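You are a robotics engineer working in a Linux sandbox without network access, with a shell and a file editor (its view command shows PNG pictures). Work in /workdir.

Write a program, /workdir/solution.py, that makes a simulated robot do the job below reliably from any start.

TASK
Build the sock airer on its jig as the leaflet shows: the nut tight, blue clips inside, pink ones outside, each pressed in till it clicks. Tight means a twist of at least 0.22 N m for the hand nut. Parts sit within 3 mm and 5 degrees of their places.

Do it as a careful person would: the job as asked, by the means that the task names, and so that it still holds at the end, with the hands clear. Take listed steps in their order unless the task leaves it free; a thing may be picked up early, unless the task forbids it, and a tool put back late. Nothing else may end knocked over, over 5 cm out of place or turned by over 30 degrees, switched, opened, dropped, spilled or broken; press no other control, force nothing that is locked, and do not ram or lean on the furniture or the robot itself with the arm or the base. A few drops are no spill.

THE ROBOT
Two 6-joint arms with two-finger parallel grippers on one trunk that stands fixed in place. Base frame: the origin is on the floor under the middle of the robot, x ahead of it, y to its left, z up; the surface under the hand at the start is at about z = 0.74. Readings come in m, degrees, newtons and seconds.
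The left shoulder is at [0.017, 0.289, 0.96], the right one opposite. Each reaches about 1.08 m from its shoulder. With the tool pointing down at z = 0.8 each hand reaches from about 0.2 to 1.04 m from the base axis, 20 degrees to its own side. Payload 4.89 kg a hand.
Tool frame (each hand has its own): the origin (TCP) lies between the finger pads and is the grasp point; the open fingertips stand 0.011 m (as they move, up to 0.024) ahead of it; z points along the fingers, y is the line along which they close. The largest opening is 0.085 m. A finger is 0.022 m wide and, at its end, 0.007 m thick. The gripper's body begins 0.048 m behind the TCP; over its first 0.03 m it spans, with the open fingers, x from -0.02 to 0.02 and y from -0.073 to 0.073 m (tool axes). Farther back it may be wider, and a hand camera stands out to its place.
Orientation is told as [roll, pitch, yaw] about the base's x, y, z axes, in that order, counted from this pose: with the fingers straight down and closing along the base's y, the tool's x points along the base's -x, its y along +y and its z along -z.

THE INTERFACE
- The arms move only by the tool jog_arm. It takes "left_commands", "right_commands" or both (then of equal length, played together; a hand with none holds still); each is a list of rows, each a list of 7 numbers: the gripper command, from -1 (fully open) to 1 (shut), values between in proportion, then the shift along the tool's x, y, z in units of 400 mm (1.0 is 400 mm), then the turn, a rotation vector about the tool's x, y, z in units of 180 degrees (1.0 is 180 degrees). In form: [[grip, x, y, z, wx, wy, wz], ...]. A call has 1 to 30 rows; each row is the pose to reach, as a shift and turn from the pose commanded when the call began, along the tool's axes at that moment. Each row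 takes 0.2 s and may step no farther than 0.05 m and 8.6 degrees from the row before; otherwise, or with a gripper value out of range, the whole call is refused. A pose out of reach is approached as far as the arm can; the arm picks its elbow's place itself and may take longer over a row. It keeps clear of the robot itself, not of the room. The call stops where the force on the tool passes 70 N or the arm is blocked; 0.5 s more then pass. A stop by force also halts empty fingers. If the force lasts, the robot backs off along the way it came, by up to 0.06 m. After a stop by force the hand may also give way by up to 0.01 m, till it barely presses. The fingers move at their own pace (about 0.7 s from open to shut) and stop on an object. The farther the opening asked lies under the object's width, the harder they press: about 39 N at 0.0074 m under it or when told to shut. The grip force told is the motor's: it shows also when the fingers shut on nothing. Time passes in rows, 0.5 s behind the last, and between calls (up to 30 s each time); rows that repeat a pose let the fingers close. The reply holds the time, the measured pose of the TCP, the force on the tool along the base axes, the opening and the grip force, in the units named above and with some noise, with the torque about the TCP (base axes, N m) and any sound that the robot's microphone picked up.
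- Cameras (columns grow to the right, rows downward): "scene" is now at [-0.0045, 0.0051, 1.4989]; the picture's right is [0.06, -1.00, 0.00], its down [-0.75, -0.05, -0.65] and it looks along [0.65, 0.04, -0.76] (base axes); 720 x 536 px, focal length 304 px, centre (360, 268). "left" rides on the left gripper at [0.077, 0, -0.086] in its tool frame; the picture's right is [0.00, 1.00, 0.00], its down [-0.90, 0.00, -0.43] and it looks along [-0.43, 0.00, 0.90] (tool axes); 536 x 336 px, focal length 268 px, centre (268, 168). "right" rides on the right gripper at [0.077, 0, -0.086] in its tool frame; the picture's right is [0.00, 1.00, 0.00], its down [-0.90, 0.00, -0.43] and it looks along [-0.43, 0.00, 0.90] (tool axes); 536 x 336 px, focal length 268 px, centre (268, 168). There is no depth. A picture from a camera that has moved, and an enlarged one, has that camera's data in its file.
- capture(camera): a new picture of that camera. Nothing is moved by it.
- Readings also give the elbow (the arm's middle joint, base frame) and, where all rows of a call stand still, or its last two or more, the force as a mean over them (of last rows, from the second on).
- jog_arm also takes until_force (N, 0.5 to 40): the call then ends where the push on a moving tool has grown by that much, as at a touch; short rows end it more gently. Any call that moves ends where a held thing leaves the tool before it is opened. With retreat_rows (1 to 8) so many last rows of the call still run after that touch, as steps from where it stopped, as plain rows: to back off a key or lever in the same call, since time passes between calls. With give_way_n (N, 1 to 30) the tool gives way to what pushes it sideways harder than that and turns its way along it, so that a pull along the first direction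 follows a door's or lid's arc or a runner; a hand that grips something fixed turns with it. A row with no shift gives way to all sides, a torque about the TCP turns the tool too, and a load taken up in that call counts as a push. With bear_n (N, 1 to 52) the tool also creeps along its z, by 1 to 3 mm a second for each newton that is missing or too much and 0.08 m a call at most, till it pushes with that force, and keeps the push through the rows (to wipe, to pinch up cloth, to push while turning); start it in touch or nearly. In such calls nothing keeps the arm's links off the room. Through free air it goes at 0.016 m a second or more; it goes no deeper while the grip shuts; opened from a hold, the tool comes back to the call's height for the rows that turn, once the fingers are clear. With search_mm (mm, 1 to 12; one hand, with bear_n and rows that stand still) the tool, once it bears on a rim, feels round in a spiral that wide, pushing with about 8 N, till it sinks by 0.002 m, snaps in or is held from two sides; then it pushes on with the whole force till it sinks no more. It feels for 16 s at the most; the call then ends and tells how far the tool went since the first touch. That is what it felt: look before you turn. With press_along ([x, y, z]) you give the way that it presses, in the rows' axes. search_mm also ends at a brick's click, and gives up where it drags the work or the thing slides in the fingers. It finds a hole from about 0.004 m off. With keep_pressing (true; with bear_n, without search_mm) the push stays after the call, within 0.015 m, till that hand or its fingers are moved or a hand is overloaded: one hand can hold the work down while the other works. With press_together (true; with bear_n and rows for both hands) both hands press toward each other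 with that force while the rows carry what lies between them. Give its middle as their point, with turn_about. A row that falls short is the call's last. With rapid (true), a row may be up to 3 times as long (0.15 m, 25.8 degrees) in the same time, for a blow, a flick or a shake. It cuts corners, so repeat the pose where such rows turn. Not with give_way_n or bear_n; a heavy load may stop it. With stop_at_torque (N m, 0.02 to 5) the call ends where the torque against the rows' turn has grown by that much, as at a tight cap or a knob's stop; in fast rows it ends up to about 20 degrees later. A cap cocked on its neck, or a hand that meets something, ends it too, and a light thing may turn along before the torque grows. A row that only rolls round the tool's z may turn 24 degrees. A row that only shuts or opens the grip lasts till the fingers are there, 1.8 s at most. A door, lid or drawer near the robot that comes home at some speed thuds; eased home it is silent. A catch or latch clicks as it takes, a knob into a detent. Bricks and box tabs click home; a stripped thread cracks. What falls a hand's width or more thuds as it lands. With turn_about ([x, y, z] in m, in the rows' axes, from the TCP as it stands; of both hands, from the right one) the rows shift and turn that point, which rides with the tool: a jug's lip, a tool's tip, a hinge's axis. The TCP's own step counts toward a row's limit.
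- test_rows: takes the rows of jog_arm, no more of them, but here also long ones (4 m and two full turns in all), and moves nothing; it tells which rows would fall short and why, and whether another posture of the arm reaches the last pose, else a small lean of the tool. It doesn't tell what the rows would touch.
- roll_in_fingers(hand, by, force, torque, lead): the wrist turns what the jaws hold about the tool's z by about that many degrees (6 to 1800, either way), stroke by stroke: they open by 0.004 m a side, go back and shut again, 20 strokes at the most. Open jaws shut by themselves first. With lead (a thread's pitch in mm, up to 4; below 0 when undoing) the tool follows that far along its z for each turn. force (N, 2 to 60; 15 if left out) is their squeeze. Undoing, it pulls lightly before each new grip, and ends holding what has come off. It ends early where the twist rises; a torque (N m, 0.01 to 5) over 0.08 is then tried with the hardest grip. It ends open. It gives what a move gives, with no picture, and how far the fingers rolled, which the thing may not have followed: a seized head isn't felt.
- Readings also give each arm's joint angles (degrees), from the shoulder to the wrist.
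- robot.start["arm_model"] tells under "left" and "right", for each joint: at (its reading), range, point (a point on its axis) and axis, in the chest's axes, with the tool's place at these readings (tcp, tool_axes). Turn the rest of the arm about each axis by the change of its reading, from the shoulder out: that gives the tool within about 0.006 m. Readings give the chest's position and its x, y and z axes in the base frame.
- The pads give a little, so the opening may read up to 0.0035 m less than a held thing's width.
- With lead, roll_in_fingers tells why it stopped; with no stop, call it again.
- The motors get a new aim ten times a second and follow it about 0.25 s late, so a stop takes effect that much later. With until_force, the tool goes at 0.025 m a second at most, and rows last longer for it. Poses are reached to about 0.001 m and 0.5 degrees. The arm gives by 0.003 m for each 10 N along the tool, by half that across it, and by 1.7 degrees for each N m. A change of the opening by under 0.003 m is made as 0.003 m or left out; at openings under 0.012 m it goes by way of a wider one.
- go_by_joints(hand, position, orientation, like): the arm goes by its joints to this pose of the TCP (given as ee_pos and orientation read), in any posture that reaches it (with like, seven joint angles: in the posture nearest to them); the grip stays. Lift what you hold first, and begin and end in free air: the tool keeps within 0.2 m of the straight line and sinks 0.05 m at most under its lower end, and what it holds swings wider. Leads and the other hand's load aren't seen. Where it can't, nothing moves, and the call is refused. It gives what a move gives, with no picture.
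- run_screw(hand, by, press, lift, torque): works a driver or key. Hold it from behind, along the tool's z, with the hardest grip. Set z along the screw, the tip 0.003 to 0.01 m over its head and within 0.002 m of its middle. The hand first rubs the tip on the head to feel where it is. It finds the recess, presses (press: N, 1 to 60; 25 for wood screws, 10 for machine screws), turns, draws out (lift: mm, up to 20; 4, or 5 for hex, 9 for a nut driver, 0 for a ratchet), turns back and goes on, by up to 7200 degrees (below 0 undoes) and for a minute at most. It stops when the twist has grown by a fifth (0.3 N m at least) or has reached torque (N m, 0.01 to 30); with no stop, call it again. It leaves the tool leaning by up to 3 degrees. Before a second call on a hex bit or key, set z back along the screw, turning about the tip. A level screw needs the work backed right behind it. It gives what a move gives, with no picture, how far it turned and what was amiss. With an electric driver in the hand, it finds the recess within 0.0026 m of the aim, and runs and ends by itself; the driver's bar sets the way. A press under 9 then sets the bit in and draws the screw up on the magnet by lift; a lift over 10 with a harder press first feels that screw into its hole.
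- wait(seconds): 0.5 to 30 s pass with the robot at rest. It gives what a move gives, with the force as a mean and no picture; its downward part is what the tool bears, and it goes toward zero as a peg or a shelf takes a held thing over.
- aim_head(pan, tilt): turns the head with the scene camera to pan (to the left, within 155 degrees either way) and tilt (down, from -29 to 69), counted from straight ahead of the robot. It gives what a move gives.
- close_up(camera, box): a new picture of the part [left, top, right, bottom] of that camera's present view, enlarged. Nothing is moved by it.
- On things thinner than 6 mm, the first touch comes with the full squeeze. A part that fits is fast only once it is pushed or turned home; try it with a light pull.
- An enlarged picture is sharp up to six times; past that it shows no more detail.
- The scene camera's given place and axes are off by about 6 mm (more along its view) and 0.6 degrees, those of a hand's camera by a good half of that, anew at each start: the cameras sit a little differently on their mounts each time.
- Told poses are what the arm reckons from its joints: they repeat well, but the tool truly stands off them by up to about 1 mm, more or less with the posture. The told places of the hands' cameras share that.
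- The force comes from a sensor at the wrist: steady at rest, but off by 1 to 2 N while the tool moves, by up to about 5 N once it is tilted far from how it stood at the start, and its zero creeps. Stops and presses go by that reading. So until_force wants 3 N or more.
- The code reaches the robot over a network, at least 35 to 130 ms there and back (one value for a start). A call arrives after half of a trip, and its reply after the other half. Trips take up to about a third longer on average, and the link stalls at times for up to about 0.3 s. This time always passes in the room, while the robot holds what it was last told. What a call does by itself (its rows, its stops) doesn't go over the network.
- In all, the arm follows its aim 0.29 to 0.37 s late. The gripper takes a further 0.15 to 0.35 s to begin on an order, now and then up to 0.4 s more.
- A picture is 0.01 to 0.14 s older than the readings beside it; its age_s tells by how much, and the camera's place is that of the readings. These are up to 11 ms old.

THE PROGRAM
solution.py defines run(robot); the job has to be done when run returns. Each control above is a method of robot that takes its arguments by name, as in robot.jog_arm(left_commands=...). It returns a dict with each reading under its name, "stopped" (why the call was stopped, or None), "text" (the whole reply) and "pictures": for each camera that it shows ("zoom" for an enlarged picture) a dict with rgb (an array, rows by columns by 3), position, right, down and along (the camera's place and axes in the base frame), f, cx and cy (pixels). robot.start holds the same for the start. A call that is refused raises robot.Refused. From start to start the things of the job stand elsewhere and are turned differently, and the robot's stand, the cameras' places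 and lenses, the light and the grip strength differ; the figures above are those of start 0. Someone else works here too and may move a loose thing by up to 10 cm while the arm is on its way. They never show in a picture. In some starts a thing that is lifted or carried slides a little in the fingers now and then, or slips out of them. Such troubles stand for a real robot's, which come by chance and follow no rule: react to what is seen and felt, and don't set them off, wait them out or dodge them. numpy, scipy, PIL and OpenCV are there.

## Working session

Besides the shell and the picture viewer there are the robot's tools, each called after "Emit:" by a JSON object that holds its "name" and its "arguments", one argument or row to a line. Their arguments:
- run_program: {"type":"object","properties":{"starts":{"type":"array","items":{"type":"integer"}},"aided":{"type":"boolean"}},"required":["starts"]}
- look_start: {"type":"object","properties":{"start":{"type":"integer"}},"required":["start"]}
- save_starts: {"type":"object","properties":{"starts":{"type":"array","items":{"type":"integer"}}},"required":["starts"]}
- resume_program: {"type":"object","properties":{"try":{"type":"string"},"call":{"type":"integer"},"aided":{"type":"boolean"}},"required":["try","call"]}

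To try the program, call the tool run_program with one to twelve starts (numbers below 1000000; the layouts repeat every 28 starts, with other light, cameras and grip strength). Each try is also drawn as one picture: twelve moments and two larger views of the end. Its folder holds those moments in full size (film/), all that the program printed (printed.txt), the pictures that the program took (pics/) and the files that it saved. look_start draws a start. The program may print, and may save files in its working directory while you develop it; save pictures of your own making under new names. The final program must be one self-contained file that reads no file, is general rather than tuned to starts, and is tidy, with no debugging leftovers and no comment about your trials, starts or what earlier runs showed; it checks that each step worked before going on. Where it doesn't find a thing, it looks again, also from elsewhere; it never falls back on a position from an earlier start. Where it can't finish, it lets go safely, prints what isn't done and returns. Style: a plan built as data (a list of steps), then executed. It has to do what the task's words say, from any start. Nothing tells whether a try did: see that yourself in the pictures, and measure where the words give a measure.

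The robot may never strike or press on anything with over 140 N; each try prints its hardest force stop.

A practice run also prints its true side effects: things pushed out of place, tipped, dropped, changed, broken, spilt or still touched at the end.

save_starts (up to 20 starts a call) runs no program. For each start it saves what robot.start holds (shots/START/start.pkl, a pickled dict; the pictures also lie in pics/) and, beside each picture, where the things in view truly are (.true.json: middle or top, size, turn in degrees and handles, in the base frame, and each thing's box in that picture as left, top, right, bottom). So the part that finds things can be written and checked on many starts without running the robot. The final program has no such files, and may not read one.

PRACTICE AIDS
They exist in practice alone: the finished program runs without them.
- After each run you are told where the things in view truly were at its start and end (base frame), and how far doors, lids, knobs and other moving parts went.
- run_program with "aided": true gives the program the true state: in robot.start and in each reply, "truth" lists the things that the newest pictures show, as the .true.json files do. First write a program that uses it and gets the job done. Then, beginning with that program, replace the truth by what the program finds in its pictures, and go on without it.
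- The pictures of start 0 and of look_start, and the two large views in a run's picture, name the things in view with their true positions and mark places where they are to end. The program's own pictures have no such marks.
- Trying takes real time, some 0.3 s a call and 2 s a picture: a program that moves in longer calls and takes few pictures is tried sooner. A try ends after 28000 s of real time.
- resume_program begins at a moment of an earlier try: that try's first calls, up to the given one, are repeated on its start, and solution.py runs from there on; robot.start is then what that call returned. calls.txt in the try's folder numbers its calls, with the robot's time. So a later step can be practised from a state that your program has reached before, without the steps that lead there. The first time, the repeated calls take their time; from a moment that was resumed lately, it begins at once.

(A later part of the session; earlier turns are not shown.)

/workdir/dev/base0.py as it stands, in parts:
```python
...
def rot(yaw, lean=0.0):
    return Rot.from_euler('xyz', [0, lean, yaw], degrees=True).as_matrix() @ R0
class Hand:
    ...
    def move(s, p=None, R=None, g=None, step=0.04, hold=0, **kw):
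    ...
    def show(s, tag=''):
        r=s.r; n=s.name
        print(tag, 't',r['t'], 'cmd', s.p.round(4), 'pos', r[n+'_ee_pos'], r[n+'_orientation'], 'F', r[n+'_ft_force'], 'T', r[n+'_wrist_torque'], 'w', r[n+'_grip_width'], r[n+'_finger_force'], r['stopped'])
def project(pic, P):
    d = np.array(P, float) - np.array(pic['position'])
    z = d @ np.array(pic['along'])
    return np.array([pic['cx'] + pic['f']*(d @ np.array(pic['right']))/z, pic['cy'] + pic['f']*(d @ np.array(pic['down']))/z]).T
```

```bash
cd /workdir/runs/003_start0; ls -R; cat calls.txt | cut -c1-200; head -30 printed.txt | cut -c1-300
```

```text
.:
calls.txt
film
film.png
pics
printed.txt
solution.py

./film:
00_0s.png
01_0s.png
02_6s.png
03_6s.png
04_6s.png
05_6s.png
06_6s.png
07_6s.png
08_6s.png
09_6s.png
10_9s.png
11_9s.png

./pics:
000_left.json
000_left.png
000_right.json
000_right.png
000_scene.json
000_scene.png
002_left.json
002_left.png
005_scene.json
005_scene.png
006_zoom.json
006_zoom.png
007_zoom.json
007_zoom.png
008_zoom.json
008_zoom.png
009_zoom.json
009_zoom.png
010_zoom.json
010_zoom.png
011_zoom.json
011_zoom.png
012_zoom.json
012_zoom.png
013_zoom.json
013_zoom.png
015_right.json
015_right.png
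016_zoom.json
016_zoom.png
1 2.8 s jog_arm
2 2.9 s capture
3 5.8 s jog_arm
4 5.9 s capture
5 6.0 s close_up
6 6.1 s close_up
7 6.2 s close_up
8 6.3 s close_up
9 6.4 s close_up
10 6.5 s close_up
11 6.6 s close_up
12 6.7 s close_up
13 9.2 s jog_arm
14 9.3 s capture
15 9.4 s close_up
 t 2.8 cmd [0.8  0.34 0.97] pos [0.7998, 0.3402, 0.9699] [0.3, -49.9, -0.3] F [0.7, 2.8, 0.0] T [-0.28, 0.06, -0.27] w 0.0853 0.0 None
t: 2.8
left_ee_pos: [0.7998, 0.3402, 0.9699]
left_orientation: [0.3, -49.9, -0.3]
left_ft_force: [0.7, 2.8, 0.0]
left_wrist_torque: [-0.28, 0.06, -0.27]
left_grip_width: 0.0853
left_finger_force: 0.0
left_joint angles: [-5.6, 29.1, 0.0, 106.8, 185.8, 85.8, -3.8]
left_elbow: [0.2671, 0.4329, 1.331]
right_ee_pos: [0.6293, -0.3532, 1.0406]
right_orientation: [0.0, -0.1, 0.0]
right_ft_force: [0.7, -0.5, -0.2]
right_wrist_torque: [0.07, 0.07, -0.01]
right_grip_width: 0.0853
right_finger_force: 0.0
right_joint angles: [-6.8, 10.4, 0.0, 93.7, 104.2, 90.0, -6.8]
right_elbow: [0.1371, -0.422, 1.3778]
left joints allow a turn about the tool's z of: [170.0, -170.0]
chest position: [0.0001, -0.0001, 0.96]
chest axes: [[1.0, 0.0, -0.0001], [0.0, 1.0, 0.0], [0.0001, 0.0, 1.0]]
head pan, tilt: [3.6, 49.1]
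dict_keys(['stopped', 'text', 't', 'left_ee_pos', 'left_orientation', 'left_ft_force', 'left_wrist_torque', 'left_grip_width', 'left_finger_force', 'left_joint angles', 'left_elbow', 'right_ee_pos', 'right_orientation', 'right_ft_force', 'right_wrist_torque', 'right_grip_width', 'right_finger_force'
taken
dict_keys(['stopped', 'text', 'taken', 'truth', 'pictures']) {'position': array([0.6843, 0.3403, 0.9667]), 'right': array([-3.0e-04,  1.0e+00,  2.7e-03]), 'down': array([ 0.2512, -0.0026,  0.968 ]), 'along': array([ 0.968 ,  0.001 , -0.2512]), 'f': 267.8, 'cx': 268.0, 'cy': 168.0, 'age_s': 0.029, 'r
 t 5.8 cmd [0.45 0.55 1.  ] pos [0.4505, 0.5499, 1.0001] [-0.3, -0.2, -0.2] F [0.7, -0.2, -0.2] T [0.04, 0.11, -0.03] w 0.0853 0.1 None
5.10 times; it has an f, cx and cy of its own
{'position': array([-0.0045,  0.0051,  1.4989]), 'right': array([ 6.220e-02, -9.981e-01, -1.000e-04]), 'down': array([-0.7543, -0.047 , -0.6548]), 'along': array([ 0.6535,  0.0408, -0.7558]), 'f': 1549.3, 'cx': 768.4, 'cy': 781.0, 'age_s': 0.033, 'rgb': (536, 720, 3)}
9.57 times; it has an f, cx and cy of its own
{'position': array([-0.0045,  0.0051,  1.4989]), 'right': array([ 0.0622, -0.9981,  0.    ]), 'down': array([-0.7543, -0.047 , -0.6548]), 'along': array([ 0.6535,  0.0407, -0.7558]), 'f': 2904.9, 'cx': 1388.9, 'cy': 1416.6, 'age_s': 0.022, 'rgb': (536, 720, 3)}
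```

View /workdir/runs/003_start0/film.png

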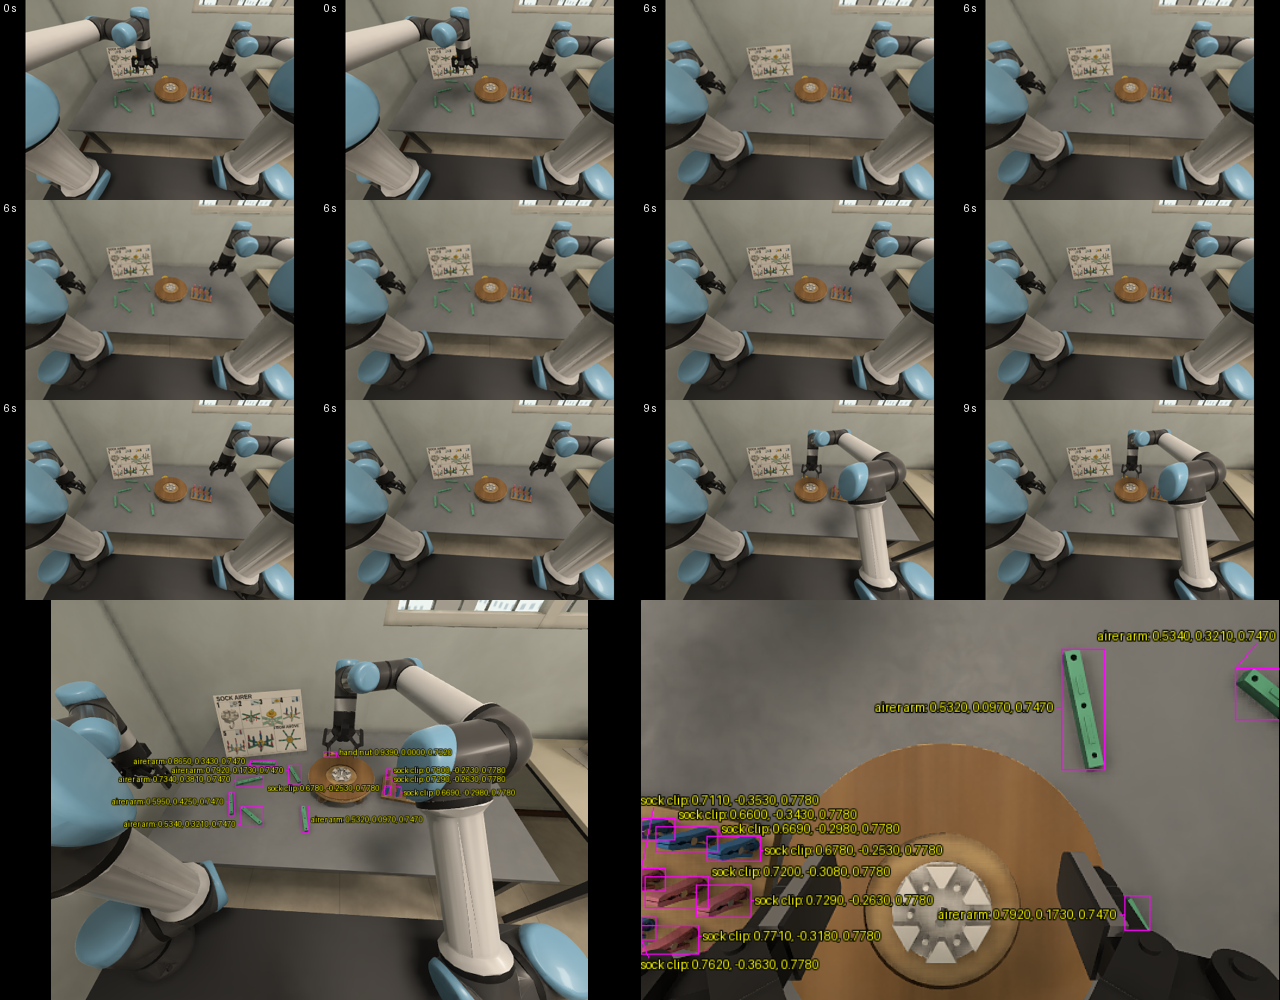

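```bash
cd /workdir; cat > dev/mont.py <<'EOF'
import sys,cv2,numpy as np
# usage: mont.py out cols scale files...
out,cols,sc=sys.argv[1],int(sys.argv[2]),float(sys.argv[3])
ims=[]
for f in sys.argv[4:]:
    im=cv2.imread(f)
    im=cv2.resize(im,None,fx=sc,fy=sc,interpolation=cv2.INTER_CUBIC if sc>1 else cv2.INTER_AREA)
    cv2.putText(im,'/'.join(f.split('/')[-3::2])[-34:],(3,14),0,0.45,(0,255,255),1)
    ims.append(im)
H=max(i.shape[0] for i in ims);W=max(i.shape[1] for i in ims)
rows=(len(ims)+cols-1)//cols
M=np.zeros((rows*H,cols*W,3),np.uint8)
for k,i in enumerate(ims): M[k//cols*H:k//cols*H+i.shape[0],k%cols*W:k%cols*W+i.shape[1]]=i
cv2.imwrite(out,M)
EOF
P=runs/003_start0/pics; python3 dev/mont.py tmp/a.png 2 1 $P/007_zoom.png $P/008_zoom.png $P/009_zoom.png $P/010_zoom.png;  python3 dev/mont.py tmp/b.png 2 1 $P/011_zoom.png $P/012_zoom.png $P/013_zoom.png $P/002_left.png
```

```text
(no output)
```

View /workdir/tmp/a.png

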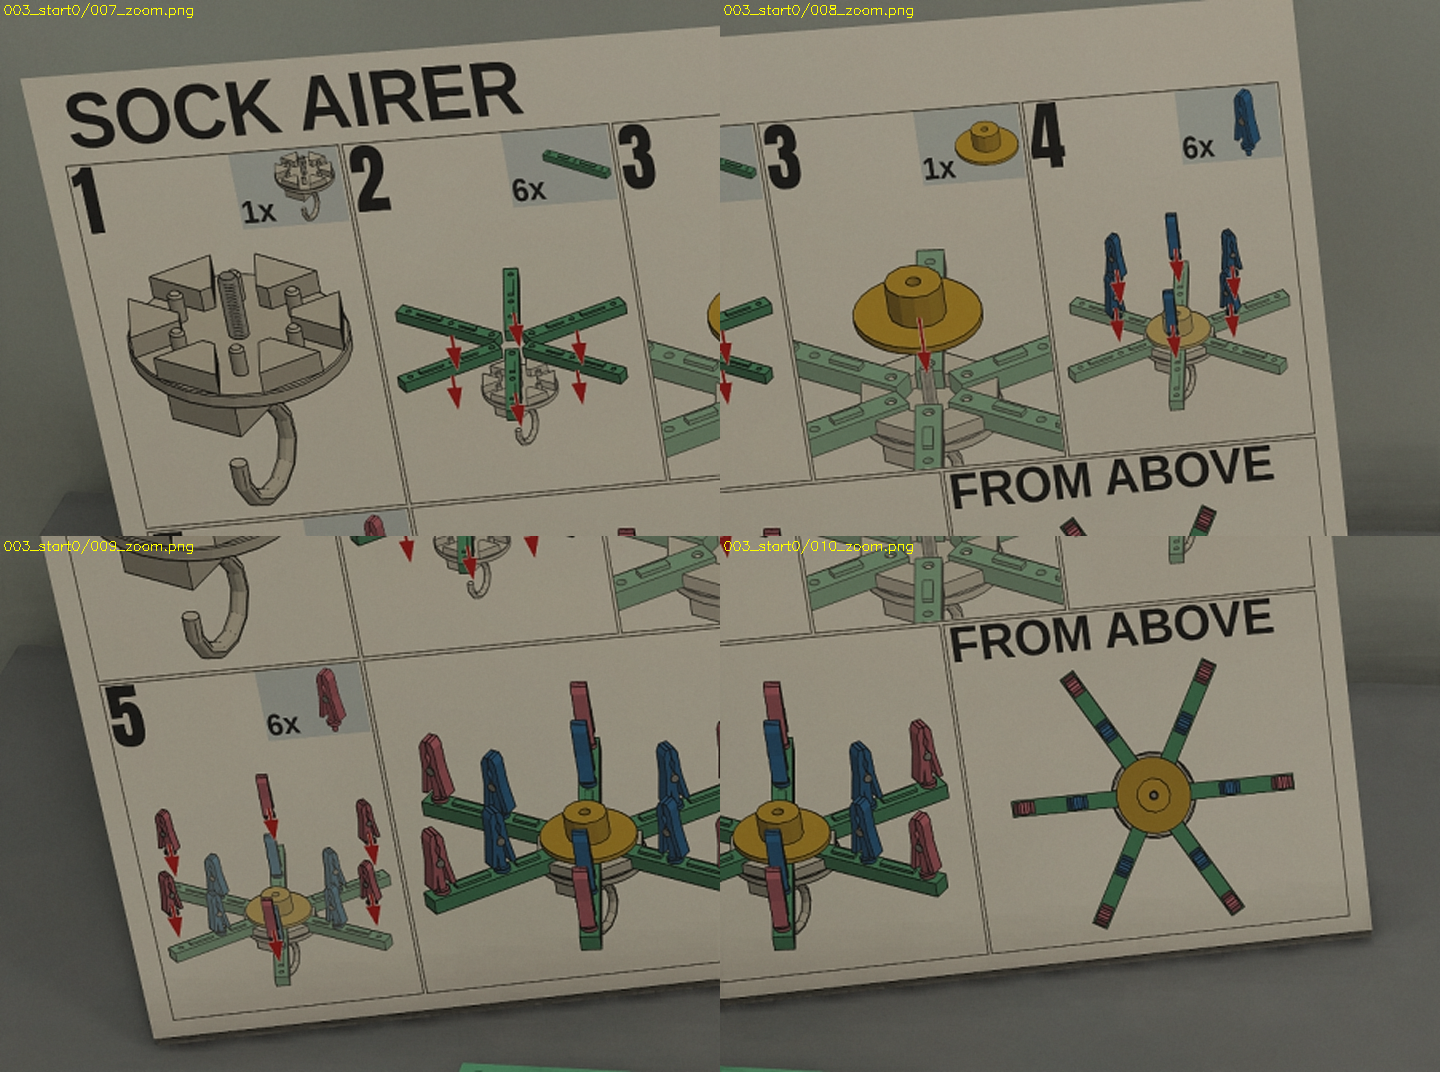

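View /workdir/tmp/b.png

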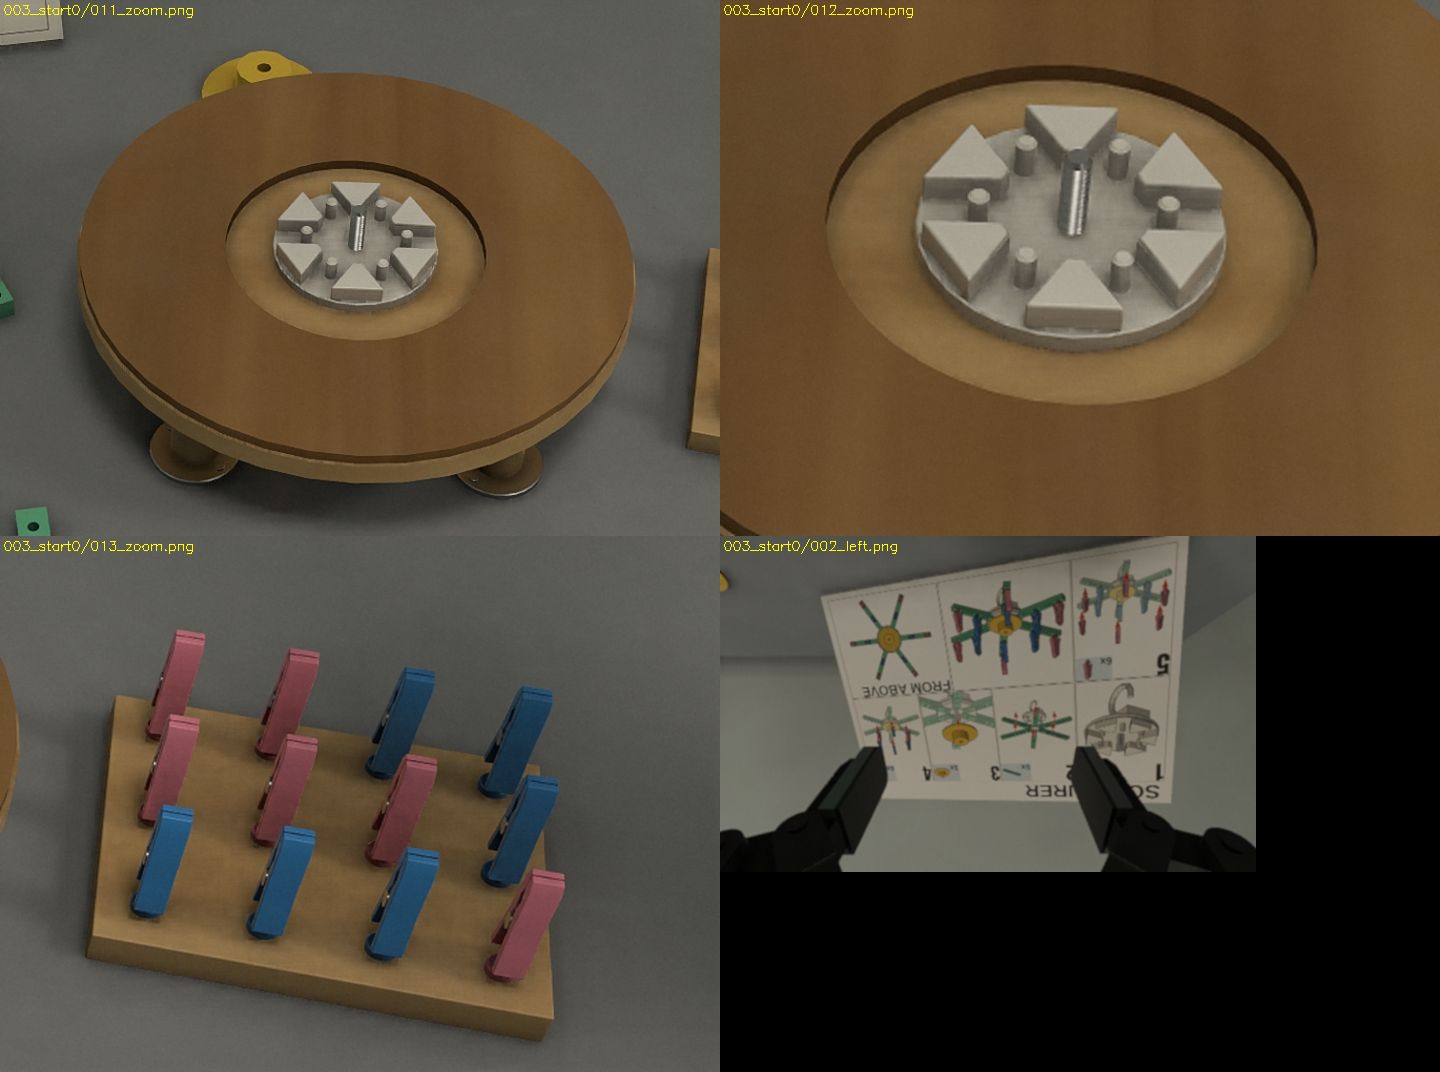

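```bash
cd /workdir; cat >> dev/base0.py <<'EOF'
CAM = np.array([0.077,0,-0.086]); ALONG=np.array([-0.43,0,0.903]); DOWN=np.array([-0.903,0,-0.43])
def cam_pose(P, dist, R):
    return np.array(P,float) - R@(CAM+ALONG*dist)
def nominal(h):
    return dict(position=h.p+h.R@CAM, along=h.R@ALONG, right=h.R[:,1], down=h.R@DOWN, f=h.robot.start['pictures'][h.name]['f'], cx=268, cy=168)
def zoom(h, P, k):
    u,v = project(nominal(h), P)
    w,hh = 536/k/2, 336/k/2
    u=np.clip(u,w,536-w); v=np.clip(v,hh,336-hh)
    return h.robot.close_up(camera=h.name, box=[float(u-w),float(v-hh),float(u+w),float(v+hh)])['pictures']['zoom']
EOF
cat dev/base0.py > solution.py; cat >> solution.py <<'EOF'
def run(robot):
    L = Hand(robot,'left'); H = Hand(robot,'right')
    L.move([0.45,0.55,1.0], rot(0,0)); L.show()
    A=[0.532,0.097,0.75]
    R=rot(12+90,25.4); H.move(cam_pose(A,0.28,R),R); H.show(); H.move(cam_pose(A,0.22,R),R); zoom(H,A,3)
    R=rot(12+90,-25); H.move(cam_pose(A,0.25,R),R); H.show(); zoom(H,A,3.5)
    J=[0.755,-0.05,0.82]
    R=rot(0,25.4); H.move(cam_pose(J,0.3,R),R); H.move(cam_pose(J,0.2,R),R); H.show(); zoom(H,J,2.5)
    r=robot.capture(camera='right'); print(r['truth'])
    R=rot(0,-30); H.move(cam_pose(J,0.22,R),R); H.show(); zoom(H,J,4)
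    N=[0.939,0,0.752]
    H.move(H.p+[0,0,0.1])
    R=rot(90,0); H.move(cam_pose(N,0.3,R),R);H.move(cam_pose(N,0.22,R),R); H.show(); zoom(H,N,4)
    r=robot.capture(camera='right'); print(r['truth'])
    R=rot(90,-30); H.move(cam_pose(N,0.25,R),R); H.show(); zoom(H,N,5)
    C=[0.651,-0.388,0.785]
    H.move(H.p+[0,0,0.15])
    R=rot(79,-40); H.move(cam_pose(C,0.25,R)+[0,0,.1],R); H.move(cam_pose(C,0.25,R),R); H.show(); zoom(H,C,4)
    r=robot.capture(camera='right'); print(r['truth'])
    R=rot(79,25.4); H.move(cam_pose(C,0.22,R),R); H.show(); zoom(H,C,4)
EOF
```

```text
(no output)
```

Emit:
{"name": "run_program", "arguments": {
  "starts": [0],
  "aided": true
}}

```text
start 0: the program ran to its end; ended at 34 s after 26 calls; force stops 0; side effects: none; picture: runs/004_start0/film.png
truly, at the start (base frame, m): airer arm middle [0.532, 0.097, 0.747], turned 12.0 degrees; airer arm middle [0.534, 0.321, 0.747], turned 52.0 degrees; airer arm middle [0.792, 0.173, 0.747], turned 30.0 degrees; airer arm middle [0.595, 0.425, 0.747], turned 19.0 degrees; airer arm middle [0.734, 0.381, 0.747], turned -66.0 degrees; airer arm middle [0.865, 0.343, 0.747], turned -91.0 degrees; sock clip middle [0.754, -0.408, 0.778], turned -11.0 degrees; sock clip middle [0.703, -0.398, 0.778], turned -11.0 degrees; sock clip middle [0.66, -0.343, 0.778], turned -11.0 degrees; sock clip middle [0.762, -0.363, 0.778], turned -11.0 degrees; sock clip middle [0.678, -0.253, 0.778], turned -11.0 degrees; sock clip middle [0.669, -0.298, 0.778], turned -11.0 degrees; sock clip middle [0.729, -0.263, 0.778], turned -11.0 degrees; sock clip middle [0.711, -0.353, 0.778], turned -11.0 degrees; sock clip middle [0.771, -0.318, 0.778], turned -11.0 degrees; sock clip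 middle [0.72, -0.308, 0.778], turned -11.0 degrees
truly, at the end (base frame, m): airer arm middle [0.532, 0.097, 0.747], turned 12.0 degrees; airer arm middle [0.534, 0.321, 0.747], turned 52.0 degrees; airer arm middle [0.792, 0.173, 0.747], turned 30.0 degrees; airer arm middle [0.595, 0.425, 0.747], turned 19.0 degrees; airer arm middle [0.734, 0.381, 0.747], turned -66.0 degrees; airer arm middle [0.865, 0.343, 0.747], turned -91.0 degrees; sock clip middle [0.754, -0.408, 0.778], turned -11.0 degrees; sock clip middle [0.703, -0.398, 0.778], turned -11.0 degrees; sock clip middle [0.66, -0.343, 0.778], turned -11.0 degrees; sock clip middle [0.762, -0.363, 0.778], turned -11.0 degrees; sock clip middle [0.678, -0.253, 0.778], turned -11.0 degrees; sock clip middle [0.669, -0.298, 0.778], turned -11.0 degrees; sock clip middle [0.729, -0.263, 0.778], turned -11.0 degrees; sock clip middle [0.711, -0.353, 0.778], turned -11.0 degrees; sock clip middle [0.771, -0.318, 0.778], turned -11.0 degrees; sock clip middle [0.72, -0.308, 0.778], turned -11.0 degrees
1, 0.7983] [-7.4, -47.6, 92.4] F [-0.2, -0.2, -0.2] T [0.12, -0.04, -0.06] w 0.0853 0.0 None
[{'name': 'airer arm', 'centre': [0.532, 0.097, 0.747], 'size': [0.126, 0.016, 0.015], 'yaw': 12.0, 'tilt': 0, 'foot_top_z': [0.74, 0.754]}, {'name': 'airer arm', 'centre': [0.534, 0.321, 0.747], 'size': [0.126, 0.016, 0.015], 'yaw': 52.0, 'tilt': 0, 'foot_top_z': [0.74, 0.754]}, {'name': 'airer arm', 'centre': [0.792, 0.173, 0.747], 'size': [0.126, 0.016, 0.015], 'yaw': 30.0, 'tilt': 0, 'foot_top_z': [0.74, 0.754]}, {'name': 'airer arm', 'centre': [0.595, 0.425, 0.747], 'size': [0.126, 0.016, 0.015], 'yaw': 19.0, 'tilt': 0, 'foot_top_z': [0.74, 0.754]}, {'name': 'airer arm', 'centre': [0.734, 0.381, 0.747], 'size': [0.126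, 0.016, 0.015], 'yaw': -66.0, 'tilt': 0, 'foot_top_z': [0.74, 0.754]}, {'name': 'airer arm', 'centre': [0.865, 0.343, 0.747], 'size': [0.126, 0.016, 0.015], 'yaw': -91.0, 'tilt': 0, 'foot_top_z': [0.74, 0.754]}, {'name': 'sock clip', 'centre': [0.754, -0.408, 0.778], 'size': [0.021, 0.013, 0.063], 'yaw': -11.0, 'tilt': 0, 'foot_top_z': [0.747, 0.81]}, {'name': 'sock clip', 'centre': [0.703, -0.398, 0.778], 'size': [0.021, 0.013, 0.063], 'yaw': -11.0, 'tilt': 0, 'foot_top_z': [0.747, 0.81]}, {'name': 'sock clip', 'centre': [0.66, -0.343, 0.778], 'size': [0.021, 0.013, 0.063], 'yaw': -11.0, 'tilt': 0, 'foot_top_z': [0.747, 0.81]}, {'name': 'sock clip', 'centre': [0.762, -0.363, 0.778], 'size': [0.021, 0.013, 0.063], 'yaw': -11.0, 'tilt': 0, 'foot_top_z': [0.747, 0.81]}, {'name': 'sock clip', 'centre': [0.678, -0.253, 0.778], 'size': [0.021, 0.013, 0.063], 'yaw': -11.0, 'tilt': 0, 'foot_top_z': [0.747, 0.81]}, {'name': 'sock clip', 'centre': [0.669, -0.298, 0.778], 'size': [0.021, 0.013, 0.063], 'yaw': -11.0, 'tilt': 0, 'foot_top_z': [0.747, 0.81]}, {'name': 'sock clip', 'centre': [0.729, -0.263, 0.778], 'size': [0.021, 0.013, 0.063], 'yaw': -11.0, 'tilt': 0, 'foot_top_z': [0.747, 0.81]}, {'name': 'sock clip', 'centre': [0.711, -0.353, 0.778], 'size': [0.021, 0.013, 0.063], 'yaw': -11.0, 'tilt': 0, 'foot_top_z': [0.747, 0.81]}, {'name': 'sock clip', 'centre': [0.771, -0.318, 0.778], 'size': [0.021, 0.013, 0.063], 'yaw': -11.0, 'tilt': 0, 'foot_top_z': [0.747, 0.81]}, {'name': 'sock clip', 'centre': [0.72, -0.308, 0.778], 'size': [0.021, 0.013, 0.063], 'yaw': -11.0, 'tilt': 0, 'foot_top_z': [0.747, 0.81]}]
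 t 33.6 cmd [ 0.6572 -0.3562  0.8943] pos [0.6664, -0.3514, 0.8395] [-5.3, 17.6, 85.0] F [0.5, -0.3, 0.0] T [0.03, 0.05, -0.02] w 0.0853 0.1 None
```

```bash
cd /workdir; P=runs/004_start0; cut -c1-250 $P/printed.txt; grep -o "{'name': 'hand nut[^}]*}" $P/printed.txt;  grep -o "'name': '[^']*'" $P/printed.txt | sort | uniq -c; python3 dev/mont.py tmp/a.png 2 1.4 $P/pics/*zoom.png
```

```text
 t 3.1 cmd [0.45 0.55 1.  ] pos [0.4501, 0.5503, 0.9997] [-0.3, 0.0, -0.1] F [0.3, -0.3, 0.1] T [0.03, 0.03, -0.01] w 0.0853 0.0 None
 t 6.6 cmd [0.5253 0.1287 0.9193] pos [0.5254, 0.1292, 0.9182] [0.3, 25.5, 102.0] F [0.6, 0.0, -0.5] T [-0.06, 0.05, -0.03] w 0.0853 0.1 None
 t 9.9 cmd [0.55   0.0122 0.8638] pos [0.5503, 0.0124, 0.8635] [0.0, -24.9, 102.0] F [-0.1, -0.4, 0.1] T [0.09, 0.0, -0.01] w 0.0853 0.0 None
 t 14.5 cmd [ 0.7874 -0.05    0.9093] pos [0.7633, -0.0315, 0.8916] [5.2, 20.0, 13.7] F [0.3, -0.7, 0.7] T [0.11, -0.02, -0.01] w 0.0853 0.0 None
[{'name': 'airer arm', 'centre': [0.532, 0.097, 0.747], 'size': [0.126, 0.016, 0.015], 'yaw': 12.0, 'tilt': 0, 'foot_top_z': [0.74, 0.754]}, {'name': 'airer arm', 'centre': [0.534, 0.321, 0.747], 'size': [0.126, 0.016, 0.015], 'yaw': 52.0, 'tilt': 0,
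 t 16.8 cmd [ 0.6834 -0.05    0.9088] pos [0.6623, -0.0531, 0.8815] [6.0, -35.2, 8.7] F [0.4, 0.8, -1.5] T [-0.02, -0.05, -0.08] w 0.0853 0.1 None
 t 22.9 cmd [ 0.939  -0.0176  0.8647] pos [0.8973, 0.0228, 0.8806] [-6.4, -6.6, 98.5] F [-0.1, -0.2, -0.1] T [0.04, -0.01, 0.01] w 0.0853 0.0 None
[{'name': 'airer arm', 'centre': [0.532, 0.097, 0.747], 'size': [0.126, 0.016, 0.015], 'yaw': 12.0, 'tilt': 0, 'foot_top_z': [0.74, 0.754]}, {'name': 'airer arm', 'centre': [0.534, 0.321, 0.747], 'size': [0.126, 0.016, 0.015], 'yaw': 52.0, 'tilt': 0,
 t 24.6 cmd [ 0.939  -0.0963  0.8578] pos [0.9088, -0.053, 0.8649] [-7.9, -36.4, 102.5] F [-0.7, -0.2, 0.0] T [0.09, -0.09, -0.08] w 0.0853 0.1 None
 t 30.9 cmd [ 0.6294 -0.4991  0.8724] pos [0.6622, -0.4931, 0.7983] [-7.4, -47.6, 92.4] F [-0.2, -0.2, -0.2] T [0.12, -0.04, -0.06] w 0.0853 0.0 None
[{'name': 'airer arm', 'centre': [0.532, 0.097, 0.747], 'size': [0.126, 0.016, 0.015], 'yaw': 12.0, 'tilt': 0, 'foot_top_z': [0.74, 0.754]}, {'name': 'airer arm', 'centre': [0.534, 0.321, 0.747], 'size': [0.126, 0.016, 0.015], 'yaw': 52.0, 'tilt': 0,
 t 33.6 cmd [ 0.6572 -0.3562  0.8943] pos [0.6664, -0.3514, 0.8395] [-5.3, 17.6, 85.0] F [0.5, -0.3, 0.0] T [0.03, 0.05, -0.02] w 0.0853 0.1 None
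     18 'name': 'airer arm'
     30 'name': 'sock clip'
```

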